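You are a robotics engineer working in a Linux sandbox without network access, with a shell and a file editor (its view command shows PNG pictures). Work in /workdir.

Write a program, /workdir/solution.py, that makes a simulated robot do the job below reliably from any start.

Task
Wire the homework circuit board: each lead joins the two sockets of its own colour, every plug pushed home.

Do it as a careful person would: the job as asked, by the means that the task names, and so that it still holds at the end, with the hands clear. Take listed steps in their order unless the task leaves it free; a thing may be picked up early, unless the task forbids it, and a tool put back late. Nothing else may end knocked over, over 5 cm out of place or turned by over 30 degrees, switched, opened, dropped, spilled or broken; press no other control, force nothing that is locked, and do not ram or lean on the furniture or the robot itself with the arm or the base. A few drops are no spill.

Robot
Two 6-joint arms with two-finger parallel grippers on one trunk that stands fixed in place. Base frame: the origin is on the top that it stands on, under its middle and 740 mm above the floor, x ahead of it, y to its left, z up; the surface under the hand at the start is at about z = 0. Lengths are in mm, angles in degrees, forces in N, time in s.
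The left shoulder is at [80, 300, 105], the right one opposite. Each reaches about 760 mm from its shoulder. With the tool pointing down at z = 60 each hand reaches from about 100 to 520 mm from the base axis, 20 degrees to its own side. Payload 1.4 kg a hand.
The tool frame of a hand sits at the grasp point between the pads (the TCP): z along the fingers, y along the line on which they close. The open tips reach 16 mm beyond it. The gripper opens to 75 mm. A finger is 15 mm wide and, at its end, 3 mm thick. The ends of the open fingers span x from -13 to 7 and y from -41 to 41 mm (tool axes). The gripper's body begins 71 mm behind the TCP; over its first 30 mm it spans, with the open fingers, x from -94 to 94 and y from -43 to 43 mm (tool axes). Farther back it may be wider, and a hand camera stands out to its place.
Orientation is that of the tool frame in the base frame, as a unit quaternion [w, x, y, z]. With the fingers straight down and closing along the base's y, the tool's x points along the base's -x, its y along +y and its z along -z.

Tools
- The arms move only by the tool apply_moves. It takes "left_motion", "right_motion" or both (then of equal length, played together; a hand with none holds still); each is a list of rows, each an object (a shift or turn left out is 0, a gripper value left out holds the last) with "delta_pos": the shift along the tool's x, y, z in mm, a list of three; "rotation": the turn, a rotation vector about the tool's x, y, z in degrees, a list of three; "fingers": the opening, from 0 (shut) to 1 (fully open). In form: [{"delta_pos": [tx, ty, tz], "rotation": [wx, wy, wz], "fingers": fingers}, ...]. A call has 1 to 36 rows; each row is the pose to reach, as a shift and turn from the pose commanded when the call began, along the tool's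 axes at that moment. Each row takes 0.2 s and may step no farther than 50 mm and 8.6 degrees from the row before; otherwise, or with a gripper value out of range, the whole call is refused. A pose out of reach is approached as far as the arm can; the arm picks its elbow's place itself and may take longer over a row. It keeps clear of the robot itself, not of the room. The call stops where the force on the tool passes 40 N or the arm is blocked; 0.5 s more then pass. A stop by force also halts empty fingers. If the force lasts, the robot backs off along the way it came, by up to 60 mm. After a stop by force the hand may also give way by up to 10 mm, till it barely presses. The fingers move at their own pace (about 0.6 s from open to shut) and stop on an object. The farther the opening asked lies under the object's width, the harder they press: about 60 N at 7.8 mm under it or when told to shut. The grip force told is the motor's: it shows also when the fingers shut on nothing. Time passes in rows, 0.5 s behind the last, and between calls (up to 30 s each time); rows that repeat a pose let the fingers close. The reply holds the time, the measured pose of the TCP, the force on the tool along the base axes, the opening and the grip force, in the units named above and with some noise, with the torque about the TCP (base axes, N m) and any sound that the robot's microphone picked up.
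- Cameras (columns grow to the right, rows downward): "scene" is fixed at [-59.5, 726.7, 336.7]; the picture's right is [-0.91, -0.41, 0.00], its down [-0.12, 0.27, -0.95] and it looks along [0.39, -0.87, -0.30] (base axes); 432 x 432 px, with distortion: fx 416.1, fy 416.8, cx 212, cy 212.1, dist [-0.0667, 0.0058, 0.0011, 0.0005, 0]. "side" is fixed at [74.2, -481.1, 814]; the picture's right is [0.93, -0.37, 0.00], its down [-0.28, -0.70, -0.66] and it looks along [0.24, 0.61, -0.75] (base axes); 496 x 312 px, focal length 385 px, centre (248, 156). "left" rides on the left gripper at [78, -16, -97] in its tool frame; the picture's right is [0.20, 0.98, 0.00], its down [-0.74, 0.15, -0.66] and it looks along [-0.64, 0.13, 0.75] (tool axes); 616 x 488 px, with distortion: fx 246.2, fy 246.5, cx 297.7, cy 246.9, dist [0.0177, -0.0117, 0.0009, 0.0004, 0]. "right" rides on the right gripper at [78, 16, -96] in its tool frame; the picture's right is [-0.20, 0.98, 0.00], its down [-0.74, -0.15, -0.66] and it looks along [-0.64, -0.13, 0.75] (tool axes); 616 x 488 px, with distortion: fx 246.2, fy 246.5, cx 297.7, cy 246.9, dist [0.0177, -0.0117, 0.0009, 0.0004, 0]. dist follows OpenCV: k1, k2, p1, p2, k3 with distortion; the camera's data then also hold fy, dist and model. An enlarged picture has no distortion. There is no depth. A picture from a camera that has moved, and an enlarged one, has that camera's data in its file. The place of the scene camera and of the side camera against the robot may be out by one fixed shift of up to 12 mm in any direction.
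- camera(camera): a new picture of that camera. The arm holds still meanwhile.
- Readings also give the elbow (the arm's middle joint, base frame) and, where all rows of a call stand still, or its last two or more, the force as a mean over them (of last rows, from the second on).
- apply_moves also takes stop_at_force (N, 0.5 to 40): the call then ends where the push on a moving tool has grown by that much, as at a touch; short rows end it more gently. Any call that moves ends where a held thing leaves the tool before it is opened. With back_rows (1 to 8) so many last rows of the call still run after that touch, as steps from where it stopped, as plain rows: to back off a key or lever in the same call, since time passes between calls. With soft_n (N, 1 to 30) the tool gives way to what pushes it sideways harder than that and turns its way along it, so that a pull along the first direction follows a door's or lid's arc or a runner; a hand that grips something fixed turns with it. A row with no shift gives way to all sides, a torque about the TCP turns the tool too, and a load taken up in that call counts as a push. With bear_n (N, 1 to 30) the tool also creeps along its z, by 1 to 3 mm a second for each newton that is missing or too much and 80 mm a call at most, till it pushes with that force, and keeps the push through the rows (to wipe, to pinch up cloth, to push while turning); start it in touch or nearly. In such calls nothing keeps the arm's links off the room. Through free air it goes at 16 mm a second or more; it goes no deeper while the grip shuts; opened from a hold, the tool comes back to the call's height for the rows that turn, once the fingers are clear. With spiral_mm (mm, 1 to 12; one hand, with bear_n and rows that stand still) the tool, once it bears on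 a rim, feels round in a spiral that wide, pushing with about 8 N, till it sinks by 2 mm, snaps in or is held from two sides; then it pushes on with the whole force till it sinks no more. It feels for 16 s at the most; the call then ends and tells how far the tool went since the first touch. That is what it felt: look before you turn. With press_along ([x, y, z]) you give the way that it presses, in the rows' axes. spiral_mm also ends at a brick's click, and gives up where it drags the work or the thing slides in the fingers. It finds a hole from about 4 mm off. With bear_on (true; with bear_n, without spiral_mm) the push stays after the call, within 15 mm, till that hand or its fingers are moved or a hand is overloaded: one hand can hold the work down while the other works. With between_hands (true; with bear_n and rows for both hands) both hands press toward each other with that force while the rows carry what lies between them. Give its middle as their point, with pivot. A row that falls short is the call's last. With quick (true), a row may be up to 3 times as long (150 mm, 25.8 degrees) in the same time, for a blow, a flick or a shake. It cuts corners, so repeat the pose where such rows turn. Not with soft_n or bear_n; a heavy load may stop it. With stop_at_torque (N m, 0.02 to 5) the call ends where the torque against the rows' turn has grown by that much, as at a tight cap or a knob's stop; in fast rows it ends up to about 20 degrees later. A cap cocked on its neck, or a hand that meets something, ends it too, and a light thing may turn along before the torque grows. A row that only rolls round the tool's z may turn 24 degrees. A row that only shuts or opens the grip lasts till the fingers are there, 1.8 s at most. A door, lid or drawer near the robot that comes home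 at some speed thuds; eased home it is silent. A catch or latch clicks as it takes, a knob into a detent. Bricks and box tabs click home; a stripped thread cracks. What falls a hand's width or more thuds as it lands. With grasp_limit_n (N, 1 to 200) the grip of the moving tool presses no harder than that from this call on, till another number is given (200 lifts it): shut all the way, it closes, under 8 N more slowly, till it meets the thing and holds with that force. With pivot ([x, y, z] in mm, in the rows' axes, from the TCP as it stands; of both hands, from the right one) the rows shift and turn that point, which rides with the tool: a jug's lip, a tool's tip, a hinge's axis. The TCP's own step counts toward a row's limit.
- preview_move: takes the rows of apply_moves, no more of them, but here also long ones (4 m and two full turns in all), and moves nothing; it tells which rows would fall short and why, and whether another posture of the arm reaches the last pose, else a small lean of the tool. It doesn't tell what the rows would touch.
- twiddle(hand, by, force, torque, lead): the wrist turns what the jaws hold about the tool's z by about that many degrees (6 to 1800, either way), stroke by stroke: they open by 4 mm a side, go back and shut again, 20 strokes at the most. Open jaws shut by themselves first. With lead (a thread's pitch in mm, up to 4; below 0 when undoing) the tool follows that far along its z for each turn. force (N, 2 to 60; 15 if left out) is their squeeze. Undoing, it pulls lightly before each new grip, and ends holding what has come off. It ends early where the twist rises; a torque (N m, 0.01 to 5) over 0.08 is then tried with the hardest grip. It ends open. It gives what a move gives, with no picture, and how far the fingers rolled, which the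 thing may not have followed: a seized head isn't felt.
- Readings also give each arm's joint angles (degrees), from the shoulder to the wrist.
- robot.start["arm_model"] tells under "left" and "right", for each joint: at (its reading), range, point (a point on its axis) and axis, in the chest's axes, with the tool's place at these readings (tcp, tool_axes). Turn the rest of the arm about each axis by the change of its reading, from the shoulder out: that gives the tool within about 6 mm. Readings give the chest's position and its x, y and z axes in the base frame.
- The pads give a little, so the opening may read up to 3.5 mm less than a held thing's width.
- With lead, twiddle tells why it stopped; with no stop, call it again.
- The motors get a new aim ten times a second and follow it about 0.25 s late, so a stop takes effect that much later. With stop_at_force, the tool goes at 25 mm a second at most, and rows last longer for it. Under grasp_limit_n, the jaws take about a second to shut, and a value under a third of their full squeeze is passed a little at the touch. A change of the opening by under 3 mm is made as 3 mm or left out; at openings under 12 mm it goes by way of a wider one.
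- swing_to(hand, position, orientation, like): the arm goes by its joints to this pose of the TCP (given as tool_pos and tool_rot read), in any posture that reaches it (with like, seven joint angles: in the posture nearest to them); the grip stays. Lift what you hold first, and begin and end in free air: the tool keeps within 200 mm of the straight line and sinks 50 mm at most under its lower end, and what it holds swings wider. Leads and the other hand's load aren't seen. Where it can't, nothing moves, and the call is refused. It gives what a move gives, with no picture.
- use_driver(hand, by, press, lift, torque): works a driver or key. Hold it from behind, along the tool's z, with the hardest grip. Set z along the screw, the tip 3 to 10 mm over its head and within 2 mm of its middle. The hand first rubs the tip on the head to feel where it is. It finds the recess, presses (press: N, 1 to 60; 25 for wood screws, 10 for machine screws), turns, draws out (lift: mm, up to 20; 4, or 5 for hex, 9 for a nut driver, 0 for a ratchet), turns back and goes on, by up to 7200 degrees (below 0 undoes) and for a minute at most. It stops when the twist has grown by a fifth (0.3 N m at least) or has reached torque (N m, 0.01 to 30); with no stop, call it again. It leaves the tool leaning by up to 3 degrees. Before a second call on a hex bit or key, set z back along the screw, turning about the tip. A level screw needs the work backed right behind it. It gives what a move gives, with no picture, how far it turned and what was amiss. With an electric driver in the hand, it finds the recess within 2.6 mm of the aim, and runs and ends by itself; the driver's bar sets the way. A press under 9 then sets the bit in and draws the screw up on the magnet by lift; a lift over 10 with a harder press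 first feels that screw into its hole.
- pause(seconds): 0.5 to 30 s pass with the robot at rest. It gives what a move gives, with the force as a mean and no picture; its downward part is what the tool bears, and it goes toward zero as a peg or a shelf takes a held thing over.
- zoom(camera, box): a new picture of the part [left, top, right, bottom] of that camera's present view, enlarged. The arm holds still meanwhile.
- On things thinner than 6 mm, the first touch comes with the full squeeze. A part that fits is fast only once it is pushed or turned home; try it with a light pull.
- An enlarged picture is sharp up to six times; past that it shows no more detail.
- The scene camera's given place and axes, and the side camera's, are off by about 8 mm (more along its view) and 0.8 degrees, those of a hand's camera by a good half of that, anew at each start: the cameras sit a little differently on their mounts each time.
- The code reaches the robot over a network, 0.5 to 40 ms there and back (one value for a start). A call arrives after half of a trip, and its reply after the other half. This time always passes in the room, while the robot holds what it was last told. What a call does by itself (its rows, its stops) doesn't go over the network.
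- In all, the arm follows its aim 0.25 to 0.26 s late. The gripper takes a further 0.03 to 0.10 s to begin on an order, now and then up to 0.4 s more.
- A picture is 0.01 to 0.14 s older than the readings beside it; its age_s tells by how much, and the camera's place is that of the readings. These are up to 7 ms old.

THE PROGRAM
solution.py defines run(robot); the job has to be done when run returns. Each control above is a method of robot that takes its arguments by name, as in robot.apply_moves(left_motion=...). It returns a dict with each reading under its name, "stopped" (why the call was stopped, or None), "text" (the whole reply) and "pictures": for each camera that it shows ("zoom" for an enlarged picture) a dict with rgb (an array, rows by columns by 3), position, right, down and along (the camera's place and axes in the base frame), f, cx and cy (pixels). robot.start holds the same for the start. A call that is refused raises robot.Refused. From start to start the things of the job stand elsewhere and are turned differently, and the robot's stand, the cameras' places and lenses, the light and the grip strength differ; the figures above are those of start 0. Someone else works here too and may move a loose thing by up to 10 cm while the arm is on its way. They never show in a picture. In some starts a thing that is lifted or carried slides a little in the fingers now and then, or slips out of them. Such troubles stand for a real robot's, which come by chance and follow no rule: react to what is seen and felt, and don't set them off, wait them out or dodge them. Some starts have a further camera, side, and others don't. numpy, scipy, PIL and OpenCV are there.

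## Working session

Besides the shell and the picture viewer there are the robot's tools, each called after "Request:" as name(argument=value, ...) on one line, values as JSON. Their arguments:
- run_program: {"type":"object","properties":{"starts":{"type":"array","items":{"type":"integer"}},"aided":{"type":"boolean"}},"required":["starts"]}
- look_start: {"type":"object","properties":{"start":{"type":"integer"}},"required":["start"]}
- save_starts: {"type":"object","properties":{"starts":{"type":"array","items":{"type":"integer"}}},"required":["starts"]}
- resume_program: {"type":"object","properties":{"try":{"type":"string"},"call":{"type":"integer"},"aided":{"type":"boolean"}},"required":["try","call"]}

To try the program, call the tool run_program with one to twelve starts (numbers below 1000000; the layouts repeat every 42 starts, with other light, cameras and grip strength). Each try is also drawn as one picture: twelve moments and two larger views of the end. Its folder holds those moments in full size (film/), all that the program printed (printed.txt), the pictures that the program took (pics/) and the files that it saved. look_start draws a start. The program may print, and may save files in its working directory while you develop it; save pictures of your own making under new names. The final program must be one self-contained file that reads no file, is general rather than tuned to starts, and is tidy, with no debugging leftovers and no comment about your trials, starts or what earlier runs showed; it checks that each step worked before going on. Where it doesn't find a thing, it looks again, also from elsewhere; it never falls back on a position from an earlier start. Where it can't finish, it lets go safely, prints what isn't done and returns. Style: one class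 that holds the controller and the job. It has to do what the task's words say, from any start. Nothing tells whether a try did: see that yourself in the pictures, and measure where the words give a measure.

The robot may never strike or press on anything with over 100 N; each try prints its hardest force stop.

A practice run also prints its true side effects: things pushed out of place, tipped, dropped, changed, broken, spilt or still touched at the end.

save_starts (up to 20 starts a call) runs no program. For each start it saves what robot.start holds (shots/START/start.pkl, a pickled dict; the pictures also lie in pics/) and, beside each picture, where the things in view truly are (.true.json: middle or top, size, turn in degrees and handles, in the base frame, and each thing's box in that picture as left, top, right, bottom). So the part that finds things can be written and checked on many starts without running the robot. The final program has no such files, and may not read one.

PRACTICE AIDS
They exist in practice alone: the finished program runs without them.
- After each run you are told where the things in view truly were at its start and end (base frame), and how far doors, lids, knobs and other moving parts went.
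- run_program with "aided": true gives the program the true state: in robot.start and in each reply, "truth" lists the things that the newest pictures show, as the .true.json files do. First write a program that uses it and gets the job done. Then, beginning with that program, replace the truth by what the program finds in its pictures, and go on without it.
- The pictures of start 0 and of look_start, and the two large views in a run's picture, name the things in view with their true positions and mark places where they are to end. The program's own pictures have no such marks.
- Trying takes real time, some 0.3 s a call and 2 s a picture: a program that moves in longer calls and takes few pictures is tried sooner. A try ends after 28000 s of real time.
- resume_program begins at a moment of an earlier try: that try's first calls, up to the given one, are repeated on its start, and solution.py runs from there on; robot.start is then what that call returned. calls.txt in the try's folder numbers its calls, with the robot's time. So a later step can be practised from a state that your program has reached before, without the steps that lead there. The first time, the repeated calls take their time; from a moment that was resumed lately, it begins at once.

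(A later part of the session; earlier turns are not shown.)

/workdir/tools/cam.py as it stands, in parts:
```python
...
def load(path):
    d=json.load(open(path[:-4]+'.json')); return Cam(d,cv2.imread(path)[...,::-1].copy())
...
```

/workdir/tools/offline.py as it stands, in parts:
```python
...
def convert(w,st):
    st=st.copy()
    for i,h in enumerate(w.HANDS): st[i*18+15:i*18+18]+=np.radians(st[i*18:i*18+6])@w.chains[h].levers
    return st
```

Request:
run_program(starts=[234,235,236,237,238,239,240,241,242,243,244,245])

```text
start 234: the program ran to its end; ended at 1360 s after 946 calls; force stops 0; side effects: none; picture: runs/079_start234/film.png
truly, at the start (base frame, mm): yellow test lead middle [168.0, 85.0, 6.0]; yellow banana plug middle [153.0, 212.0, 6.0], turned 0.0 degrees; yellow banana plug middle [193.0, 212.0, 6.0], turned 0.0 degrees; blue test lead middle [237.0, 86.0, 4.0]; blue banana plug middle [221.0, 212.0, 6.0], turned 0.0 degrees; blue banana plug middle [263.0, 212.0, 6.0], turned 0.0 degrees; red test lead middle [341.0, -76.0, 5.0]; red banana plug middle [232.0, -120.0, 6.0], turned 102.0 degrees; red banana plug middle [224.0, -80.0, 6.0], turned 102.0 degrees; black test lead middle [300.0, 104.0, 4.0]; black banana plug middle [293.0, 223.0, 6.0], turned -3.0 degrees; black banana plug middle [333.0, 221.0, 6.0], turned -3.0 degrees; homework circuit board middle [416.0, 149.0, 62.0], turned -91.0 degrees; yellow fish t-shirt middle [426.0, 628.0, 32.0], its own corners (two of the hem, then the upper outer ends) [[408.0, 619.0, 21.0], [429.0, 613.0, 1.0], [445.0, 688.0, 1.0], [450.0, 523.0, 8.0]], the middle of its top edge [488.0, 624.0, 1.0], 19% lying open
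truly, at the end (base frame, mm): yellow test lead middle [285.0, 176.0, 36.0]; yellow banana plug middle [378.0, 295.0, 45.0], turned 88.0 degrees; yellow banana plug middle [369.0, 90.0, 45.0], turned 86.0 degrees; blue test lead middle [281.0, 142.0, 23.0]; blue banana plug middle [367.0, 49.0, 45.0], turned -92.0 degrees; blue banana plug middle [376.0, 254.0, 45.0], turned -9.0 degrees; red test lead middle [327.0, 132.0, 45.0]; red banana plug middle [371.0, 131.0, 45.0], turned -93.0 degrees; red banana plug middle [374.0, 213.0, 45.0], turned -99.0 degrees; black test lead middle [268.0, 112.0, 33.0]; black banana plug middle [365.0, 8.0, 45.0], turned -93.0 degrees; black banana plug middle [372.0, 172.0, 45.0], turned -95.0 degrees; yellow fish t-shirt middle [426.0, 628.0, 32.0], its own corners (two of the hem, then the upper outer ends) [[408.0, 619.0, 21.0], [429.0, 613.0, 1.0], [445.0, 688.0, 1.0], [450.0, 523.0, 8.0]], the middle of its top edge [488.0, 624.0, 1.0], 19% lying open; homework circuit board middle [432.0, 149.0, 62.0], turned -92.0 degrees
no yellow plug lay where a hand could take it
the fingers did not close on the yellow plug
the yellow plug did not go into its socket

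start 235: the program ran to its end; ended at 976 s after 685 calls; force stops 0; side effects: none; picture: runs/079_start235/film.png
truly, at the start (base frame, mm): yellow test lead middle [168.0, 35.0, 6.0]; yellow banana plug middle [153.0, 162.0, 6.0], turned 0.0 degrees; yellow banana plug middle [193.0, 162.0, 6.0], turned 0.0 degrees; blue test lead middle [237.0, 36.0, 4.0]; blue banana plug middle [221.0, 162.0, 6.0], turned 0.0 degrees; blue banana plug middle [262.0, 162.0, 6.0], turned 0.0 degrees; red test lead middle [254.0, -244.0, 5.0]; red banana plug middle [137.0, -242.0, 6.0], turned 80.0 degrees; red banana plug middle [144.0, -203.0, 6.0], turned 80.0 degrees; black test lead middle [303.0, 44.0, 4.0]; black banana plug middle [290.0, 162.0, 6.0], turned 0.0 degrees; black banana plug middle [331.0, 162.0, 6.0], turned 0.0 degrees; homework circuit board middle [458.0, 49.0, 62.0], turned -107.0 degrees; yellow fish t-shirt middle [426.0, 578.0, 32.0], its own corners (two of the hem, then the upper outer ends) [[408.0, 569.0, 21.0], [429.0, 563.0, 1.0], [445.0, 638.0, 1.0], [450.0, 473.0, 8.0]], the middle of its top edge [488.0, 574.0, 1.0], 19% lying open
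truly, at the end (base frame, mm): yellow test lead middle [302.0, 138.0, 26.0]; yellow banana plug middle [443.0, 204.0, 45.0], turned -107.0 degrees; yellow banana plug middle [382.0, 8.0, 45.0], turned -107.0 degrees; blue test lead middle [289.0, 97.0, 25.0]; blue banana plug middle [431.0, 165.0, 45.0], turned -106.0 degrees; blue banana plug middle [370.0, -31.0, 45.0], turned -105.0 degrees; red test lead middle [299.0, 116.0, 26.0]; red banana plug middle [395.0, 48.0, 45.0], turned 73.0 degrees; red banana plug middle [419.0, 126.0, 45.0], turned -107.0 degrees; black test lead middle [277.0, 43.0, 23.0]; black banana plug middle [407.0, 87.0, 45.0], turned 60.0 degrees; black banana plug middle [358.0, -70.0, 45.0], turned -106.0 degrees; yellow fish t-shirt middle [426.0, 578.0, 32.0], its own corners (two of the hem, then the upper outer ends) [[408.0, 569.0, 21.0], [429.0, 563.0, 1.0], [445.0, 638.0, 1.0], [450.0, 473.0, 8.0]], the middle of its top edge [488.0, 574.0, 1.0], 19% lying open; homework circuit board middle [458.0, 49.0, 62.0], turned -107.0 degrees

start 236: the program ran to its end; ended at 1032 s after 718 calls; force stops 0; side effects: none; picture: runs/079_start236/film.png
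truly, at the start (base frame, mm): yellow test lead middle [118.0, -15.0, 6.0]; yellow banana plug middle [103.0, 112.0, 6.0], turned 0.0 degrees; yellow banana plug middle [143.0, 112.0, 6.0], turned 0.0 degrees; blue test lead middle [187.0, -14.0, 5.0]; blue banana plug middle [171.0, 112.0, 6.0], turned 0.0 degrees; blue banana plug middle [211.0, 112.0, 6.0], turned 0.0 degrees; red test lead middle [291.0, -214.0, 5.0]; red banana plug middle [180.0, -254.0, 6.0], turned 100.0 degrees; red banana plug middle [174.0, -214.0, 6.0], turned 100.0 degrees; black test lead middle [292.0, 11.0, 3.0]; black banana plug middle [248.0, 122.0, 6.0], turned 15.0 degrees; black banana plug middle [288.0, 132.0, 6.0], turned 15.0 degrees; yellow fish t-shirt middle [376.0, 528.0, 32.0], its own corners (two of the hem, then the upper outer ends) [[358.0, 519.0, 21.0], [379.0, 513.0, 1.0], [395.0, 588.0, 1.0], [400.0, 423.0, 8.0]], the middle of its top edge [438.0, 524.0, 1.0], 19% lying open; homework circuit board middle [413.0, 41.0, 62.0], turned -76.0 degrees
truly, at the end (base frame, mm): yellow test lead middle [248.0, 38.0, 27.0]; yellow banana plug middle [369.0, -33.0, 45.0], turned -76.0 degrees; yellow banana plug middle [321.0, 166.0, 45.0], turned 103.0 degrees; blue test lead middle [245.0, -4.0, 21.0]; blue banana plug middle [331.0, 126.0, 45.0], turned -75.0 degrees; blue banana plug middle [379.0, -73.0, 45.0], turned -75.0 degrees; red test lead middle [247.0, 16.0, 22.0]; red banana plug middle [360.0, 7.0, 45.0], turned 104.0 degrees; red banana plug middle [340.0, 87.0, 45.0], turned -77.0 degrees; black test lead middle [277.0, -53.0, 25.0]; black banana plug middle [388.0, -113.0, 45.0], turned -76.0 degrees; black banana plug middle [350.0, 47.0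, 45.0], turned -76.0 degrees; yellow fish t-shirt middle [376.0, 528.0, 32.0], its own corners (two of the hem, then the upper outer ends) [[358.0, 519.0, 21.0], [379.0, 513.0, 1.0], [395.0, 588.0, 1.0], [400.0, 423.0, 8.0]], the middle of its top edge [438.0, 524.0, 1.0], 19% lying open; homework circuit board middle [413.0, 41.0, 62.0], turned -76.0 degrees
the red plug cannot be pushed in as it is held

start 237: the program ran to its end; ended at 930 s after 670 calls; force stops 0; side effects: none; picture: runs/079_start237/film.png
truly, at the start (base frame, mm): yellow test lead middle [174.0, 194.0, 6.0]; yellow banana plug middle [215.0, 315.0, 6.0], turned -25.0 degrees; yellow banana plug middle [251.0, 298.0, 6.0], turned -25.0 degrees; blue test lead middle [285.0, 88.0, 4.0]; blue banana plug middle [267.0, 215.0, 6.0], turned -1.0 degrees; blue banana plug middle [309.0, 214.0, 6.0], turned -1.0 degrees; red test lead middle [334.0, -236.0, 5.0]; red banana plug middle [220.0, -211.0, 6.0], turned 69.0 degrees; red banana plug middle [235.0, -174.0, 6.0], turned 68.0 degrees; black test lead middle [351.0, 152.0, 5.0]; black banana plug middle [346.0, 272.0, 6.0], turned -5.0 degrees; black banana plug middle [386.0, 268.0, 6.0], turned -4.0 degrees; homework circuit board middle [467.0, 176.0, 62.0], turned -92.0 degrees; yellow fish t-shirt middle [476.0, 628.0, 32.0], its own corners (two of the hem, then the upper outer ends) [[458.0, 619.0, 21.0], [479.0, 613.0, 1.0], [495.0, 688.0, 1.0], [500.0, 523.0, 8.0]], the middle of its top edge [538.0, 624.0, 1.0], 19% lying open
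truly, at the end (base frame, mm): yellow test lead middle [292.0, 218.0, 28.0]; yellow banana plug middle [412.0, 321.0, 45.0], turned -92.0 degrees; yellow banana plug middle [405.0, 116.0, 45.0], turned -92.0 degrees; blue test lead middle [297.0, 175.0, 23.0]; blue banana plug middle [411.0, 280.0, 45.0], turned -91.0 degrees; blue banana plug middle [404.0, 75.0, 45.0], turned 87.0 degrees; red test lead middle [394.0, 197.0, 53.0]; red banana plug middle [409.0, 239.0, 45.0], turned -89.0 degrees; red banana plug middle [407.0, 157.0, 45.0], turned -92.0 degrees; black test lead middle [316.0, 90.0, 37.0]; black banana plug middle [408.0, 198.0, 45.0], turned 88.0 degrees; black banana plug middle [402.0, 34.0, 45.0], turned -92.0 degrees; homework circuit board middle [467.0, 176.0, 62.0], turned -92.0 degrees; yellow fish t-shirt middle [476.0, 628.0, 32.0], its own corners (two of the hem, then the upper outer ends) [[458.0, 619.0, 21.0], [479.0, 613.0, 1.0], [495.0, 688.0, 1.0], [500.0, 523.0, 8.0]], the middle of its top edge [538.0, 624.0, 1.0], 19% lying open

start 238: the program ran to its end; ended at 1246 s after 870 calls; force stops 0; side effects: none; picture: runs/079_start238/film.png
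truly, at the start (base frame, mm): yellow test lead middle [167.0, 85.0, 6.0]; yellow banana plug middle [153.0, 212.0, 6.0], turned 0.0 degrees; yellow banana plug middle [193.0, 212.0, 6.0], turned 0.0 degrees; blue test lead middle [302.0, 167.0, 3.0]; blue banana plug middle [259.0, 287.0, 6.0], turned 12.0 degrees; blue banana plug middle [298.0, 295.0, 6.0], turned 12.0 degrees; red test lead middle [262.0, -222.0, 5.0]; red banana plug middle [146.0, -206.0, 6.0], turned 73.0 degrees; red banana plug middle [158.0, -167.0, 6.0], turned 73.0 degrees; black test lead middle [284.0, 79.0, 4.0]; black banana plug middle [290.0, 197.0, 6.0], turned -7.0 degrees; black banana plug middle [332.0, 191.0, 6.0], turned -6.0 degrees; homework circuit board middle [467.0, 117.0, 62.0], turned -93.0 degrees; yellow fish t-shirt middle [426.0, 628.0, 32.0], its own corners (two of the hem, then the upper outer ends) [[408.0, 619.0, 21.0], [429.0, 613.0, 1.0], [445.0, 688.0, 1.0], [450.0, 523.0, 8.0]], the middle of its top edge [488.0, 624.0, 1.0], 19% lying open
truly, at the end (base frame, mm): yellow test lead middle [293.0, 163.0, 27.0]; yellow banana plug middle [415.0, 263.0, 45.0], turned -93.0 degrees; yellow banana plug middle [404.0, 59.0, 45.0], turned -93.0 degrees; blue test lead middle [338.0, 102.0, 24.0]; blue banana plug middle [402.0, 18.0, 45.0], turned 86.0 degrees; blue banana plug middle [412.0, 222.0, 45.0], turned 86.0 degrees; red test lead middle [301.0, 141.0, 22.0]; red banana plug middle [406.0, 100.0, 45.0], turned 87.0 degrees; red banana plug middle [410.0, 182.0, 45.0], turned -93.0 degrees; black test lead middle [311.0, 64.0, 25.0]; black banana plug middle [399.0, -23.0, 45.0], turned -93.0 degrees; black banana plug middle [408.0, 140.0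, 45.0], turned -93.0 degrees; homework circuit board middle [467.0, 117.0, 62.0], turned -93.0 degrees
the right hand was stopped in row 4 (right hand): the held thing left the tool; the commanded pose is now the measured one
the black plug cannot be pushed in as it is held
the black plug cannot be pushed in as it is held

start 239: the program ran to its end; ended at 1081 s after 772 calls; force stops 0; side effects: none; picture: runs/079_start239/film.png
truly, at the start (base frame, mm): yellow test lead middle [180.0, 125.0, 6.0]; yellow banana plug middle [152.0, 252.0, 6.0], turned 1.0 degrees; yellow banana plug middle [193.0, 252.0, 6.0], turned 2.0 degrees; blue test lead middle [220.0, 169.0, 6.0]; blue banana plug middle [243.0, 295.0, 6.0], turned -21.0 degrees; blue banana plug middle [282.0, 280.0, 6.0], turned -20.0 degrees; red test lead middle [297.0, -194.0, 5.0]; red banana plug middle [181.0, -182.0, 6.0], turned 75.0 degrees; red banana plug middle [191.0, -143.0, 6.0], turned 75.0 degrees; black test lead middle [302.0, 94.0, 3.0]; black banana plug middle [289.0, 212.0, 6.0], turned 0.0 degrees; black banana plug middle [330.0, 212.0, 6.0], turned 0.0 degrees; homework circuit board middle [423.0, 100.0, 62.0], turned -84.0 degrees; yellow fish t-shirt middle [426.0, 628.0, 32.0], its own corners (two of the hem, then the upper outer ends) [[408.0, 619.0, 21.0], [429.0, 613.0, 1.0], [445.0, 688.0, 1.0], [450.0, 523.0, 8.0]], the middle of its top edge [488.0, 624.0, 1.0], 19% lying open
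truly, at the end (base frame, mm): yellow test lead middle [285.0, 100.0, 31.0]; yellow banana plug middle [355.0, 238.0, 45.0], turned 95.0 degrees; yellow banana plug middle [372.0, 34.0, 45.0], turned -85.0 degrees; blue test lead middle [318.0, 66.0, 25.0]; blue banana plug middle [358.0, 198.0, 45.0], turned -84.0 degrees; blue banana plug middle [376.0, -7.0, 45.0], turned -85.0 degrees; red test lead middle [326.0, 92.0, 44.0]; red banana plug middle [362.0, 157.0, 45.0], turned -85.0 degrees; red banana plug middle [369.0, 75.0, 45.0], turned 94.0 degrees; black test lead middle [282.0, 27.0, 23.0]; black banana plug middle [379.0, -47.0, 45.0], turned -77.0 degrees; black banana plug middle [365.0, 116.0, 45.0], turned -78.0 degrees; yellow fish t-shirt middle [426.0, 628.0, 32.0], its own corners (two of the hem, then the upper outer ends) [[408.0, 619.0, 21.0], [429.0, 613.0, 1.0], [445.0, 688.0, 1.0], [450.0, 523.0, 8.0]], the middle of its top edge [488.0, 624.0, 1.0], 19% lying open; homework circuit board middle [427.0, 101.0, 62.0], turned -85.0 degrees

start 240: the program ran to its end; ended at 1099 s after 769 calls; force stops 0; side effects: none; picture: runs/079_start240/film.png
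truly, at the start (base frame, mm): yellow test lead middle [168.0, 85.0, 6.0]; yellow banana plug middle [153.0, 212.0, 6.0], turned 0.0 degrees; yellow banana plug middle [193.0, 212.0, 6.0], turned 0.0 degrees; blue test lead middle [237.0, 95.0, 5.0]; blue banana plug middle [221.0, 221.0, 6.0], turned 0.0 degrees; blue banana plug middle [261.0, 221.0, 6.0], turned 0.0 degrees; red test lead middle [339.0, -189.0, 5.0]; red banana plug middle [224.0, -207.0, 6.0], turned 90.0 degrees; red banana plug middle [224.0, -167.0, 6.0], turned 89.0 degrees; black test lead middle [311.0, 89.0, 3.0]; black banana plug middle [299.0, 208.0, 6.0], turned -1.0 degrees; black banana plug middle [341.0, 207.0, 6.0], turned -1.0 degrees; homework circuit board middle [453.0, 139.0, 62.0], turned -102.0 degrees; yellow fish t-shirt middle [426.0, 628.0, 32.0], its own corners (two of the hem, then the upper outer ends) [[408.0, 619.0, 21.0], [429.0, 613.0, 1.0], [445.0, 688.0, 1.0], [450.0, 523.0, 8.0]], the middle of its top edge [488.0, 624.0, 1.0], 19% lying open
truly, at the end (base frame, mm): yellow test lead middle [287.0, 206.0, 26.0]; yellow banana plug middle [423.0, 292.0, 45.0], turned -101.0 degrees; yellow banana plug middle [382.0, 91.0, 45.0], turned -101.0 degrees; blue test lead middle [342.0, 210.0, 50.0]; blue banana plug middle [373.0, 51.0, 45.0], turned -100.0 degrees; blue banana plug middle [414.0, 251.0, 45.0], turned 78.0 degrees; red test lead middle [368.0, 183.0, 69.0]; red banana plug middle [390.0, 131.0, 45.0], turned 77.0 degrees; red banana plug middle [406.0, 211.0, 45.0], turned -101.0 degrees; black test lead middle [273.0, 115.0, 24.0]; black banana plug middle [398.0, 171.0, 45.0], turned -70.0 degrees; black banana plug middle [365.0, 10.0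, 45.0], turned -100.0 degrees; yellow fish t-shirt middle [426.0, 628.0, 32.0], its own corners (two of the hem, then the upper outer ends) [[408.0, 619.0, 21.0], [429.0, 613.0, 1.0], [445.0, 688.0, 1.0], [450.0, 523.0, 8.0]], the middle of its top edge [488.0, 624.0, 1.0], 19% lying open; homework circuit board middle [453.0, 139.0, 62.0], turned -102.0 degrees
the yellow plug did not go into its socket

start 241: the program ran to its end; ended at 1105 s after 751 calls; force stops 0; side effects: none; picture: runs/079_start241/film.png
truly, at the start (base frame, mm): yellow test lead middle [153.0, 99.0, 6.0]; yellow banana plug middle [150.0, 226.0, 6.0], turned -5.0 degrees; yellow banana plug middle [190.0, 222.0, 6.0], turned -6.0 degrees; blue test lead middle [237.0, 86.0, 4.0]; blue banana plug middle [221.0, 212.0, 6.0], turned 0.0 degrees; blue banana plug middle [262.0, 212.0, 6.0], turned 0.0 degrees; red test lead middle [308.0, -141.0, 5.0]; red banana plug middle [217.0, -214.0, 6.0], turned 119.0 degrees; red banana plug middle [197.0, -179.0, 6.0], turned 119.0 degrees; black test lead middle [303.0, 94.0, 4.0]; black banana plug middle [290.0, 212.0, 6.0], turned 0.0 degrees; black banana plug middle [331.0, 212.0, 6.0], turned 0.0 degrees; homework circuit board middle [442.0, 170.0, 62.0], turned -100.0 degrees; yellow fish t-shirt middle [426.0, 628.0, 32.0], its own corners (two of the hem, then the upper outer ends) [[408.0, 619.0, 21.0], [429.0, 613.0, 1.0], [445.0, 688.0, 1.0], [450.0, 523.0, 8.0]], the middle of its top edge [488.0, 624.0, 1.0], 19% lying open
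truly, at the end (base frame, mm): yellow test lead middle [274.0, 233.0, 26.0]; yellow banana plug middle [408.0, 321.0, 45.0], turned -100.0 degrees; yellow banana plug middle [372.0, 120.0, 45.0], turned -100.0 degrees; blue test lead middle [289.0, 190.0, 26.0]; blue banana plug middle [364.0, 79.0, 45.0], turned -100.0 degrees; blue banana plug middle [401.0, 281.0, 45.0], turned -99.0 degrees; red test lead middle [347.0, 199.0, 42.0]; red banana plug middle [379.0, 160.0, 45.0], turned 78.0 degrees; red banana plug middle [394.0, 241.0, 45.0], turned -100.0 degrees; black test lead middle [316.0, 139.0, 16.0]; black banana plug middle [357.0, 39.0, 45.0], turned -100.0 degrees; black banana plug middle [386.0, 200.0, 45.0], turned -100.0 degrees; yellow fish t-shirt middle [426.0, 628.0, 32.0], its own corners (two of the hem, then the upper outer ends) [[408.0, 619.0, 21.0], [429.0, 613.0, 1.0], [445.0, 688.0, 1.0], [450.0, 523.0, 8.0]], the middle of its top edge [488.0, 624.0, 1.0], 19% lying open; homework circuit board middle [442.0, 170.0, 62.0], turned -100.0 degrees
the black plug did not go into its socket

start 242: the program ran to its end; ended at 1100 s after 761 calls; force stops 0; side effects: none; picture: runs/079_start242/film.png
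truly, at the start (base frame, mm): yellow test lead middle [236.0, 162.0, 6.0]; yellow banana plug middle [214.0, 288.0, 6.0], turned 3.0 degrees; yellow banana plug middle [254.0, 290.0, 6.0], turned 3.0 degrees; blue test lead middle [302.0, 160.0, 5.0]; blue banana plug middle [293.0, 287.0, 6.0], turned -4.0 degrees; blue banana plug middle [335.0, 284.0, 6.0], turned -4.0 degrees; red test lead middle [333.0, -161.0, 5.0]; red banana plug middle [223.0, -201.0, 6.0], turned 101.0 degrees; red banana plug middle [216.0, -161.0, 6.0], turned 100.0 degrees; black test lead middle [374.0, 61.0, 3.0]; black banana plug middle [344.0, 176.0, 6.0], turned 7.0 degrees; black banana plug middle [385.0, 182.0, 6.0], turned 8.0 degrees; homework circuit board middle [499.0, 151.0, 62.0], turned -88.0 degrees; yellow fish t-shirt middle [476.0, 628.0, 32.0], its own corners (two of the hem, then the upper outer ends) [[458.0, 619.0, 21.0], [479.0, 613.0, 1.0], [495.0, 688.0, 1.0], [500.0, 523.0, 8.0]], the middle of its top edge [538.0, 624.0, 1.0], 19% lying open
truly, at the end (base frame, mm): yellow test lead middle [351.0, 185.0, 24.0]; yellow banana plug middle [444.0, 89.0, 45.0], turned -89.0 degrees; yellow banana plug middle [441.0, 294.0, 45.0], turned -84.0 degrees; blue test lead middle [347.0, 121.0, 22.0]; blue banana plug middle [441.0, 253.0, 45.0], turned 89.0 degrees; blue banana plug middle [444.0, 48.0, 45.0], turned -90.0 degrees; red test lead middle [353.0, 149.0, 28.0]; red banana plug middle [443.0, 130.0, 45.0], turned -89.0 degrees; red banana plug middle [442.0, 212.0, 45.0], turned 92.0 degrees; black test lead middle [332.0, 85.0, 26.0]; black banana plug middle [442.0, 171.0, 45.0], turned -90.0 degrees; black banana plug middle [445.0, 7.0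, 45.0], turned -89.0 degrees; yellow fish t-shirt middle [476.0, 628.0, 32.0], its own corners (two of the hem, then the upper outer ends) [[458.0, 619.0, 21.0], [479.0, 613.0, 1.0], [495.0, 688.0, 1.0], [500.0, 523.0, 8.0]], the middle of its top edge [538.0, 624.0, 1.0], 19% lying open; homework circuit board middle [503.0, 151.0, 62.0], turned -89.0 degrees
the yellow plug did not go into its socket

start 243: the program ran to its end; ended at 1104 s after 811 calls; force stops 0; side effects: none; picture: runs/079_start243/film.png
truly, at the start (base frame, mm): yellow test lead middle [165.0, 36.0, 6.0]; yellow banana plug middle [149.0, 162.0, 6.0], turned 1.0 degrees; yellow banana plug middle [189.0, 163.0, 6.0], turned 1.0 degrees; blue test lead middle [237.0, 36.0, 5.0]; blue banana plug middle [221.0, 162.0, 6.0], turned 0.0 degrees; blue banana plug middle [261.0, 162.0, 6.0], turned 0.0 degrees; red test lead middle [278.0, -212.0, 5.0]; red banana plug middle [173.0, -264.0, 6.0], turned 107.0 degrees; red banana plug middle [162.0, -226.0, 6.0], turned 107.0 degrees; black test lead middle [314.0, 65.0, 3.0]; black banana plug middle [290.0, 182.0, 6.0], turned 5.0 degrees; black banana plug middle [332.0, 185.0, 6.0], turned 5.0 degrees; homework circuit board middle [435.0, 128.0, 62.0], turned -89.0 degrees; yellow fish t-shirt middle [426.0, 578.0, 32.0], its own corners (two of the hem, then the upper outer ends) [[408.0, 569.0, 21.0], [429.0, 563.0, 1.0], [445.0, 638.0, 1.0], [450.0, 473.0, 8.0]], the middle of its top edge [488.0, 574.0, 1.0], 19% lying open
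truly, at the end (base frame, mm): yellow test lead middle [266.0, 139.0, 25.0]; yellow banana plug middle [374.0, 270.0, 45.0], turned -88.0 degrees; yellow banana plug middle [377.0, 65.0, 45.0], turned -88.0 degrees; blue test lead middle [291.0, 133.0, 26.0]; blue banana plug middle [378.0, 25.0, 45.0], turned -89.0 degrees; blue banana plug middle [375.0, 229.0, 45.0], turned -89.0 degrees; red test lead middle [315.0, 138.0, 37.0]; red banana plug middle [377.0, 106.0, 45.0], turned -92.0 degrees; red banana plug middle [375.0, 188.0, 45.0], turned -89.0 degrees; black test lead middle [270.0, 54.0, 29.0]; black banana plug middle [376.0, 147.0, 45.0], turned -91.0 degrees; black banana plug middle [379.0, -17.0, 45.0], turned -89.0 degrees; yellow fish t-shirt middle [426.0, 578.0, 32.0], its own corners (two of the hem, then the upper outer ends) [[408.0, 569.0, 21.0], [429.0, 563.0, 1.0], [445.0, 638.0, 1.0], [450.0, 473.0, 8.0]], the middle of its top edge [488.0, 574.0, 1.0], 19% lying open; homework circuit board middle [436.0, 128.0, 62.0], turned -89.0 degrees
the blue plug cannot be pushed in as it is held
the fingers did not close on the yellow plug
the red plug cannot be pushed in as it is held

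start 244: the program ran to its end; ended at 917 s after 662 calls; force stops 0; side effects: none; picture: runs/079_start244/film.png
truly, at the start (base frame, mm): yellow test lead middle [162.0, 97.0, 6.0]; yellow banana plug middle [148.0, 224.0, 6.0], turned 0.0 degrees; yellow banana plug middle [188.0, 224.0, 6.0], turned -1.0 degrees; blue test lead middle [237.0, 86.0, 4.0]; blue banana plug middle [221.0, 212.0, 6.0], turned 0.0 degrees; blue banana plug middle [262.0, 212.0, 6.0], turned 0.0 degrees; red test lead middle [281.0, -141.0, 5.0]; red banana plug middle [189.0, -214.0, 6.0], turned 120.0 degrees; red banana plug middle [170.0, -179.0, 6.0], turned 119.0 degrees; black test lead middle [303.0, 94.0, 4.0]; black banana plug middle [290.0, 212.0, 6.0], turned 0.0 degrees; black banana plug middle [331.0, 212.0, 6.0], turned 0.0 degrees; homework circuit board middle [421.0, 116.0, 62.0], turned -94.0 degrees; yellow fish t-shirt middle [426.0, 628.0, 32.0], its own corners (two of the hem, then the upper outer ends) [[408.0, 619.0, 21.0], [429.0, 613.0, 1.0], [445.0, 688.0, 1.0], [450.0, 523.0, 8.0]], the middle of its top edge [488.0, 624.0, 1.0], 19% lying open
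truly, at the end (base frame, mm): yellow test lead middle [250.0, 159.0, 27.0]; yellow banana plug middle [371.0, 261.0, 45.0], turned -92.0 degrees; yellow banana plug middle [363.0, 56.0, 45.0], turned -92.0 degrees; blue test lead middle [270.0, 126.0, 21.0]; blue banana plug middle [369.0, 220.0, 45.0], turned 89.0 degrees; blue banana plug middle [361.0, 15.0, 45.0], turned 87.0 degrees; red test lead middle [340.0, 131.0, 64.0]; red banana plug middle [364.0, 97.0, 45.0], turned -92.0 degrees; red banana plug middle [368.0, 179.0, 45.0], turned -92.0 degrees; black test lead middle [255.0, 42.0, 30.0]; black banana plug middle [366.0, 138.0, 45.0], turned -96.0 degrees; black banana plug middle [360.0, -26.0, 45.0], turned -92.0 degrees; yellow fish t-shirt middle [426.0, 628.0, 32.0], its own corners (two of the hem, then the upper outer ends) [[408.0, 619.0, 21.0], [429.0, 613.0, 1.0], [445.0, 688.0, 1.0], [450.0, 523.0, 8.0]], the middle of its top edge [488.0, 624.0, 1.0], 19% lying open; homework circuit board middle [425.0, 115.0, 62.0], turned -92.0 degrees

start 245: the program ran to its end; ended at 952 s after 677 calls; force stops 0; side effects: none; picture: runs/079_start245/film.png
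truly, at the start (base frame, mm): yellow test lead middle [212.0, 171.0, 5.0]; yellow banana plug middle [161.0, 290.0, 6.0], turned 15.0 degrees; yellow banana plug middle [200.0, 300.0, 6.0], turned 14.0 degrees; blue test lead middle [230.0, 102.0, 4.0]; blue banana plug middle [203.0, 228.0, 6.0], turned 2.0 degrees; blue banana plug middle [258.0, 228.0, 6.0], turned -2.0 degrees; red test lead middle [325.0, -71.0, 5.0]; red banana plug middle [235.0, -146.0, 6.0], turned 121.0 degrees; red banana plug middle [215.0, -112.0, 6.0], turned 121.0 degrees; black test lead middle [317.0, 121.0, 3.0]; black banana plug middle [288.0, 237.0, 6.0], turned 7.0 degrees; black banana plug middle [329.0, 242.0, 6.0], turned 7.0 degrees; homework circuit board middle [469.0, 134.0, 62.0], turned -93.0 degrees; yellow fish t-shirt middle [426.0, 628.0, 32.0], its own corners (two of the hem, then the upper outer ends) [[408.0, 619.0, 21.0], [429.0, 613.0, 1.0], [445.0, 688.0, 1.0], [450.0, 523.0, 8.0]], the middle of its top edge [488.0, 624.0, 1.0], 19% lying open; notions tray middle [200.0, -190.0, -200.0], turned 0.0 degrees
truly, at the end (base frame, mm): yellow test lead middle [304.0, 167.0, 23.0]; yellow banana plug middle [419.0, 280.0, 45.0], turned -93.0 degrees; yellow banana plug middle [407.0, 76.0, 45.0], turned -93.0 degrees; blue test lead middle [346.0, 174.0, 35.0]; blue banana plug middle [416.0, 239.0, 45.0], turned -92.0 degrees; blue banana plug middle [404.0, 35.0, 45.0], turned 80.0 degrees; red test lead middle [302.0, 156.0, 21.0]; red banana plug middle [409.0, 117.0, 45.0], turned 87.0 degrees; red banana plug middle [414.0, 199.0, 45.0], turned -93.0 degrees; black test lead middle [321.0, 71.0, 26.0]; black banana plug middle [402.0, -6.0,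 45.0], turned -93.0 degrees; black banana plug middle [411.0, 157.0, 45.0], turned -91.0 degrees; yellow fish t-shirt middle [426.0, 628.0, 32.0], its own corners (two of the hem, then the upper outer ends) [[408.0, 619.0, 21.0], [429.0, 613.0, 1.0], [445.0, 688.0, 1.0], [450.0, 523.0, 8.0]], the middle of its top edge [488.0, 624.0, 1.0], 19% lying open; homework circuit board middle [470.0, 134.0, 62.0], turned -93.0 degrees; notions tray middle [200.0, -190.0, -200.0], turned 0.0 degrees
something holds the right hand back
```

```bash
cd /workdir && cat tools/chk.py; python tools/chk.py <<'EOF'
234 416 149 432 149 -92 378 295 369 90 367 49 376 254 371 131 374 213 365 8 372 172
235 458 49 458 49 -107 443 204 382 8 431 165 370 -31 395 48 419 126 407 87 358 -70
236 413 41 413 41 -76 369 -33 321 166 331 126 379 -73 360 7 340 87 388 -113 350 47
237 467 176 467 176 -92 412 321 405 116 411 280 404 75 409 239 407 157 408 198 402 34
238 467 117 467 117 -93 415 263 404 59 402 18 412 222 406 100 410 182 399 -23 408 140
239 423 100 427 101 -85 355 238 372 34 358 198 376 -7 362 157 369 75 379 -47 365 116
240 453 139 453 139 -102 423 292 382 91 373 51 414 251 390 131 406 211 398 171 365 10
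241 442 170 442 170 -100 408 321 372 120 364 79 401 281 379 160 394 241 357 39 386 200
242 499 151 503 151 -89 444 89 441 294 441 253 444 48 443 130 442 212 442 171 445 7
243 435 128 436 128 -89 374 270 377 65 378 25 375 229 377 106 375 188 376 147 379 -17
244 421 116 425 115 -92 371 261 363 56 369 220 361 15 364 97 368 179 366 138 360 -26
245 469 134 470 134 -93 419 280 407 76 416 239 404 35 409 117 414 199 402 -6 411 157
EOF
for s in $(seq 234 245); do echo -n "$s snaps: "; grep -o "snap" runs/079_start$s/calls.txt | wc -l; done; ls runs/079_start234 runs/079_start234/film
```

```text
"""checks end places (copied from a run's reply): board x y yaw; then plugs Y Y B B R R K K"""
import sys,numpy as np
names='YYBBRRKK'
for line in sys.stdin:
    if not line.strip(): continue
    v=list(map(float,line.split())); st,b0,b,yaw,P=int(v[0]),np.array(v[1:3]),np.array(v[3:5]),v[5]+90,np.reshape(v[6:],(8,2))
    best=None
    for d in np.linspace(-.5,.5,11):
        a=np.radians(yaw+d); A=np.array([[np.cos(a),-np.sin(a)],[np.sin(a),np.cos(a)]]); L=(P-b)@A
        if best is None or L[:,0].std()<best[:,0].std(): best=L
    o=np.argsort(-best[:,1])
    print(st,''.join(names[i] for i in o)=='YBRKRYBK','gap',np.round(-best[o,0]-60,1),'side max %.1f'%np.abs(best[o,1]-(3.5-np.arange(8))*41).max(),'board moved %.0f'%np.linalg.norm(b-b0))
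234 True gap [0.3 0.5 0.7 0.9 0.2 0.4 0.6 0.8] side max 0.3 board moved 16
235 True gap [ 0.4  0.3  0.1 -0.  -0.1  0.4  0.2  0.1] side max 0.8 board moved 0
236 True gap [ 0.3 -0.1  0.2 -0.1 -0.5  0.1 -0.3  0.3] side max 0.7 board moved 0
237 True gap [ 0.  -0.4  0.2 -0.3 -0.7 -0.1 -0.6  0. ] side max 0.7 board moved 0
238 True gap [-0.4  0.4  0.3  0.1  0.  -0.1 -0.3  0.6] side max 0.6 board moved 0
239 True gap [ 0.   0.5 -0.   0.5  0.   0.5  0.   0.5] side max 0.9 board moved 4
240 True gap [ 0.2  0.7  0.5  0.3  0.1 -0.1  0.7  0.3] side max 0.6 board moved 0
241 True gap [ 0.5  0.2 -0.1  0.5  0.2 -0.1  0.5  0.2] side max 1.0 board moved 0
242 True gap [-0.   0.6  0.1  0.7  0.3 -0.1  0.4  0. ] side max 0.4 board moved 4
243 True gap [-0.2 -0.6  0.1 -0.3 -0.7 -0.  -0.4 -0.7] side max 0.6 board moved 1
244 True gap [-0.4 -0.  -0.6 -0.2  0.3 -0.3  0.1 -0.5] side max 0.3 board moved 4
245 True gap [-0.4  0.1 -0.2  0.3 -0.1 -0.6  0.  -0.4] side max 1.0 board moved 1
234 snaps: 0
235 snaps: 0
236 snaps: 0
237 snaps: 0
238 snaps: 0
239 snaps: 0
240 snaps: 0
241 snaps: 0
242 snaps: 0
243 snaps: 0
244 snaps: 0
245 snaps: 0
runs/079_start234:
calls.txt
film
film.png
pics
printed.txt
solution.py

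runs/079_start234/film:
00_0s.png
01_40s.png
02_91s.png
03_135s.png
04_213s.png
05_302s.png
06_476s.png
07_656s.png
08_809s.png
09_947s.png
10_1168s.png
11_1360s.png
```

```bash
cd /workdir && python - <<'EOF'
from PIL import Image, ImageDraw
import glob
ims=[]
for s in range(234,246):
    f=sorted(glob.glob(f'runs/079_start{s}/film/11_*.png'))[0]
    im=Image.open(f).convert('RGB'); ImageDraw.Draw(im).text((4,4),str(s),fill=(255,255,0)); ims.append(im)
w,h=ims[0].size; print(w,h)
M=Image.new('RGB',(w*4,h*3))
for i,im in enumerate(ims): M.paste(im,((i%4)*w,(i//4)*h))
M.thumbnail((1600,1200)); M.save('viz/end079.png')
EOF
```

```text
640 400
```

View /workdir/viz/end079.png

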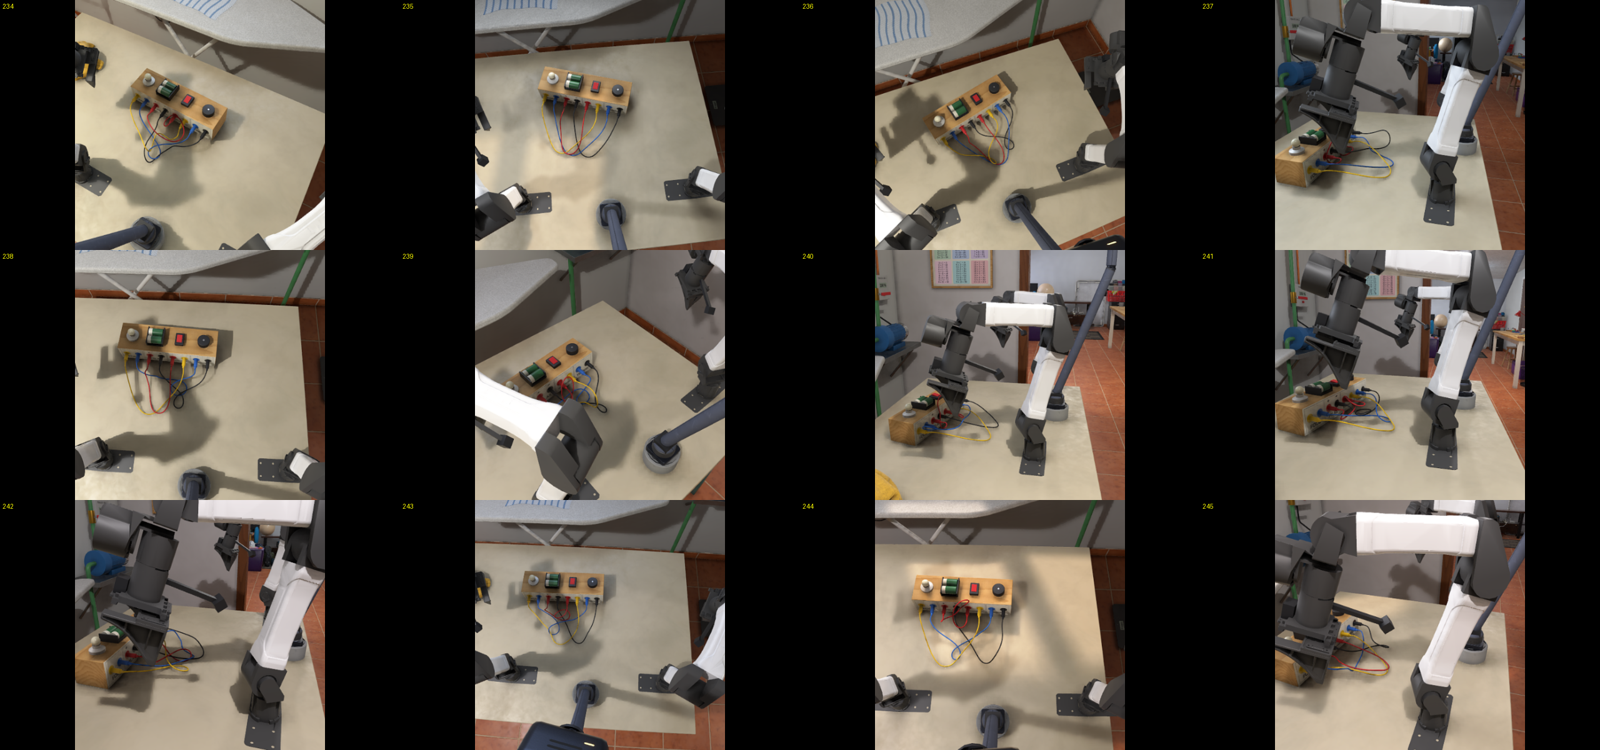

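```bash
cd /workdir && for r in 062 070 071 079; do echo "== $r"; cat runs/${r}_start*/printed.txt | sed -E 's/(yellow|blue|red|black|left|right)/X/g' | cut -c1-70 | sort | uniq -c | sort -rn; done; head -c 1500 runs/079_start240/calls.txt; echo; cat /tmp/tch.py; cat tools/rebuild.py
```

```text
== 062
     10 something holds the X hand back
      6 the fingers did not close on the X plug
      1 the X plug is not where it was seen
      1 the X plug did not go into its socket
      1 the X plug cannot be pushed in as it is held
      1 the X hand was stopped in row 4 (X hand): the held thing X the tool; t
      1 something is caught in the fingers with the X plug
== 070
      4 the fingers did not close on the X plug
      3 the X plug cannot be pushed in as it is held
      2 no free way for the X hand to [442.  88. 147.]
      1 the X hand was stopped in row 4 (X hand): the held thing X the tool; t
== 071
     61 the board is not to be seen
     11 something holds the X hand back
      7 the X plug did not go into its socket
      6 the X plug cannot be pushed in as it is held
      3 the fingers did not close on the X plug
      2 the X hand was stopped in row 4 (X hand): the held thing X the tool; t
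      2 Not done: the X plug is not home in socket 5 from the X.
      1 something is caught in the fingers with the X plug
      1 Not done: the X plug is not home in socket 7 from the X.
      1 Not done: the X plug is not home in socket 6 from the X.
      1 Not done: the X plug is not home in socket 3 from the X.
      1 Not done: the X plug is not home in socket 1 from the X.
== 079
      5 the X plug cannot be pushed in as it is held
      4 the X plug did not go into its socket
      2 the fingers did not close on the X plug
      1 the X hand was stopped in row 4 (X hand): the held thing X the tool; t
      1 something holds the X hand back
      1 no X plug lay where a hand could take it
1 1.0 s apply_moves
2 2.1 s apply_moves
3 3.0 s apply_moves
4 4.2 s apply_moves
5 6.3 s apply_moves
6 9.1 s apply_moves
7 9.1 s camera
8 13.0 s apply_moves
9 13.0 s camera
10 17.0 s apply_moves
11 17.0 s camera
12 19.4 s apply_moves
13 19.4 s camera
14 21.6 s apply_moves
15 21.6 s camera
16 26.9 s apply_moves
17 29.8 s apply_moves
18 29.9 s camera
19 32.0 s apply_moves
20 32.1 s camera
21 34.5 s apply_moves
22 34.5 s camera
23 38.3 s apply_moves
24 38.3 s camera
25 40.9 s apply_moves
26 40.9 s camera
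27 43.3 s apply_moves
28 43.4 s camera
29 45.8 s apply_moves
30 45.8 s camera
31 48.7 s apply_moves
32 48.7 s camera
33 51.6 s apply_moves
34 51.6 s camera
35 54.5 s apply_moves
36 54.5 s camera
37 57.1 s apply_moves
38 57.1 s camera
39 57.8 s zoom
40 58.2 s zoom
41 63.3 s apply_moves
42 68.4 s apply_moves
43 71.5 s apply_moves
44 71.5 s zoom
45 73.1 s apply_moves
46 73.1 s zoom
47 74.4 s apply_moves
48 75.1 s apply_moves
49 75.9 s apply_moves
50 77.6 s apply_moves
51 78.5 s apply_moves
52 79.5 s apply_moves
53 80.4 s apply_moves
54 81.7 s apply_moves
55 81.8 s zoom
56 84.5 s apply_moves
57 86.1 s apply_moves
58 87.6 s apply_moves
59 89.1 s apply_moves
60 89.2 s zoom
61 89.4 s camera
62 93.6 s apply_moves
63 93.6 s camera
64 94.6 s apply_moves
65 95.7 s apply_moves
66 96.6 s apply_moves
67 97.3 s apply_moves
68 98.9 s apply_moves
69 100.3 s apply_moves
70 101.6 s apply_moves
71 104.5 s apply_moves
72 104.5 s zoom
73 104.8 s camera
74 105.8 s apply_moves
75 105.8 s zoom
76 106.0 s
import sys; sys.path.insert(0,'/workdir/tools')
from heldreplay import *
from multiprocessing import Pool
def job(run):
    w=calibrated(run); out=[]
    fs=sorted((num(f),f.split('_')[-1][:-4],f) for f in glob.glob(f'/workdir/runs/{run}/pics/*.png'))
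    for a0,b0,a,b,c,d in zip(fs,fs[1:],fs[2:],fs[3:],fs[4:],fs[5:]):
        if not(a0[1]=='zoom' and a[1]=='zoom' and b0[1]==b[1]==c[1]!='zoom' and b[0]==a[0]+1 and c[0]-b[0]<=3 and a[0]-b0[0]<=3): continue
        h=c[1]; res=[]
        for k,x in enumerate((b0,b,c)):
            v=loadview(w,x[2],h,11.); fit=w.fit_panel(v,*w.panel())
            if fit is None or fit.support<90: fit=w.search_panel(v) or fit
            if fit is None: break
            o=v.origin+v.axes@fit.origin; A=v.axes@fit.axes; w.state[[-4,-3,-1]]=*o[:2],w.bearing(A[:,0])
            i=np.argmin(np.abs(((v.tool[0]-o)@A)[1]-w.SOCKETS[:,1]))
            if k==0:
                g=w.usual_grip(h,w.SOCKET_COLOURS[i])
                for z in (a0,a):
                    vz=loadview(w,z[2],h,11.); w.joints=lambda h,v=vz: v.joints
                    w.close_look=lambda h,p,r,board=True,v=vz: w.paint(v,np.linalg.norm(p-v.origin),board); w.see_held(g)
            P,R=v.tool; tip=P+R@w.tip(g); off=(tip-o)@A-w.SOCKETS[i]; s=(tip-v.origin)@A
            res.append(off)
        if len(res)==3: out.append((run,c[0],h[0],int(i),res[1],res[2],(res[2]-s/s[0]*res[2][0])[1:],d[0]-c[0],d[1]))
    return out
if __name__=='__main__':
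    runs=[r.split('/')[-1] for p in sys.argv[1:] for r in sorted(glob.glob('/workdir/runs/'+p))]
    res=sum(Pool(4).map(job,runs),[]); pickle.dump(res,open('/tmp/tch.pkl','wb'))
"""rebuild.py RUN LASTPIC: calibration of an untraced run from its wide pictures -> runs/RUN/cal_LASTPIC.pkl"""
import sys; sys.path.insert(0,'/workdir/tools')
from offline import *
run,last=sys.argv[1],int(sys.argv[2]); w=wirer(int(run.split('start')[-1]))
num=lambda f:int(f.split('/')[-1].split('_')[0])
files=sorted((f for f in glob.glob(f'/workdir/runs/{run}/pics/*.png') if 0<num(f)<=last and 'zoom' not in f),key=num)
first={'left':[],'right':[]}; done=set(); prev=None
for f in files:
    v=loadview(w,f,'left' if f.endswith('left.png') else 'right')
    for h in w.HANDS:
        if h not in done and first[h] and (v.hand!=h or len(first[h])==7): print(h,'fingers',w.see_fingers(first[h])); done.add(h)
    if v.hand in done: w.loosen_panel(2.,.7)
    else: first[v.hand].append(v)
    w.place_view(v); fit=w.see_panel(v); print(num(f),v.hand,fit and fit.support,w.state[-4:],v.tool[0])
pickle.dump(dict(state=w.state,cov=w.cov),open(f'/workdir/runs/{run}/cal_{last}.pkl','wb'))
```

Request:
save_starts(starts=[234,240,241,242])

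```text
shots/234: start.pkl, pics/000_scene.true.json, pics/000_right.true.json, pics/000_left.true.json, pics/000_side.true.json
shots/240: start.pkl, pics/000_scene.true.json, pics/000_right.true.json, pics/000_left.true.json, pics/000_side.true.json
shots/241: start.pkl, pics/000_scene.true.json, pics/000_right.true.json, pics/000_left.true.json, pics/000_side.true.json
shots/242: start.pkl, pics/000_scene.true.json, pics/000_right.true.json, pics/000_left.true.json, pics/000_side.true.json
```

```bash
cd /workdir && time python /tmp/tch.py 079_start234 079_start240 079_start241 079_start242 >/dev/null 2>/tmp/err; tail -3 /tmp/err; python - <<'EOF'
import pickle,numpy as np
np.set_printoptions(precision=1,suppress=True)
for r in pickle.load(open('/tmp/tch.pkl','rb')): print(*r)
EOF
```

```text
079_start234 129 r 7 [-18.8   1.1  15. ] [-2.3 -0.8  9. ] [-0.9  8.3] 16 right
079_start234 198 r 3 [-19.8   2.8  15. ] [-3.8 -0.9  7.4] [-0.7  6.3] 32 left
079_start234 277 r 6 [-15.2   2.2  14.2] [-2.3 -1.7  6. ] [-1.6  5.3] 24 left
079_start234 347 r 1 [-17.6   1.7  14.9] [-3.5  1.4  8.8] [1.6 7.8] 31 left
079_start234 511 r 5 [-15.6   0.7  12.2] [-3.1  1.7  5.1] [1.7 4.3] 9 zoom
079_start234 526 r 5 [-12.9   0.7  16.3] [-4.2 -0.7 11.8] [-0.9 11. ] 24 right
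079_start234 601 l 5 [-18.6  -2.7  10.8] [-3.3  1.3  7.8] [1.3 6.7] 15 left
079_start234 697 l 0 [-13.7   0.4  10.7] [-3.2 -0.3  7. ] [0. 6.] 14 left
079_start234 788 l 4 [-15.2  -2.6  12.2] [-3.1  1.2  6.7] [1.5 5.7] 14 zoom
079_start234 959 r 2 [-17.2   2.5  12.3] [-3.4  0.8  9.6] [1.  8.6] 32 left
079_start240 95 r 7 [-18.4   2.1  12.7] [-2.6 -1.1  7.4] [-1.1  6.5] 21 right
079_start240 173 r 3 [-12.6   1.2  12.1] [-0.   0.2  9.3] [0.2 9.3] 37 left
079_start240 257 r 6 [-15.9   1.9  15.1] [-2.  -0.9  5.8] [-0.7  5.2] 28 left
079_start240 328 r 1 [-14.    0.2   8.5] [-2.9  0.7  7.5] [1.  6.7] 36 left
079_start240 409 r 5 [-16.    2.4  12.8] [-2.7  0.   8.5] [0.  7.7] 28 left
079_start240 526 l 0 [-12.7   3.1  10.3] [ 1.5 -1.5  5.7] [-1.7  6.2] 9 zoom
079_start240 541 l 0 [-11.3  -0.5   8. ] [-0.6 -2.2  3.2] [-2.1  3. ] 23 left
079_start240 617 l 0 [-10.2   1.3  10. ] [-0.3 -0.2  2.6] [-0.2  2.5] 15 left
079_start240 721 l 2 [-14.7   1.7  10.7] [-3.3 -0.7  6.9] [-0.7  5.8] 17 left
079_start240 788 l 4 [-12.6  -1.7  10.4] [-2.9 -0.6  6.7] [-0.4  6. ] 13 left
079_start241 82 r 7 [-64.9  -5.9  33.7] [-64.8  -5.9  33.8] [-10.5 -23. ] 11 zoom
079_start241 99 r 7 [-13.7  -3.4  25. ] [-1.7 -5.4 17.2] [-5.4 16.9] 11 zoom
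079_start241 116 r 7 [-11.    1.   14.7] [ 1.1 -0.4  5.4] [-0.4  5.7] 28 right
079_start241 204 l 3 [-10.9   1.8   9.6] [-0.3 -1.8  5.7] [-1.8  5.6] 19 left
079_start241 276 r 7 [-15.2   3.1  10.5] [1.4 0.  1.3] [0.1 1.7] 30 left
079_start241 351 r 6 [-18.8   3.3  12.5] [-4.5  1.1  8.6] [0.8 7.5] 26 left
079_start241 446 l 1 [-14.3   0.8  11.4] [-2.8 -0.1  6.1] [0.3 5.2] 14 left
079_start241 511 r 5 [-17.    3.   10.4] [-3.  -1.5  7.8] [-1.6  7.1] 25 left
079_start241 628 l 0 [-12.4   0.9  11. ] [-2.5  1.7  6.6] [2.  5.8] 13 left
079_start241 702 l 2 [-11.8   2.1  11.4] [-1.9 -2.3  5.4] [-2.2  4.7] 15 left
079_start241 766 l 4 [-14.3  -0.9   9.8] [-2.9  1.2  5.8] [1.5 4.9] 17 left
079_start242 99 r 7 [-10.2   1.9  11.8] [-1.3  0.4  5. ] [0.4 4.7] 18 right
079_start242 171 r 3 [-9.  -0.1  8.1] [2.  2.6 8.8] [2.6 9.4] 29 left
079_start242 275 l 6 [-14.2  -2.7  11. ] [-2.1 -1.2  7.9] [-1.3  7.3] 19 left
079_start242 341 l 1 [-11.9  -1.   10.2] [-1.5 -0.3  6.1] [-0.1  5.6] 17 left
079_start242 417 r 5 [-20.7   2.8  14.6] [-6.2  0.5  8. ] [0.  6.6] 9 zoom
079_start242 432 r 5 [-17.6   0.7  22.2] [-6.1 -0.4 16.5] [-0.9 15.5] 27 right
079_start242 512 l 5 [-15.1  -1.8  11.3] [-2.1 -0.4  7.3] [-0.4  6.6] 19 left
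079_start242 604 l 0 [-11.6   0.2  11. ] [-2.4 -0.9  5.3] [-0.6  4.6] 16 left
079_start242 709 l 4 [-15.9  -0.7  10.3] [-1.9 -0.5  7.1] [-0.3  6.5] 15 left
079_start242 778 l 2 [-15.2  -0.2  10. ] [-2.3 -0.9  7.7] [-0.9  6.9] 16 left
real	0m19.893s
user	0m36.097s
sys	0m0.700s
```

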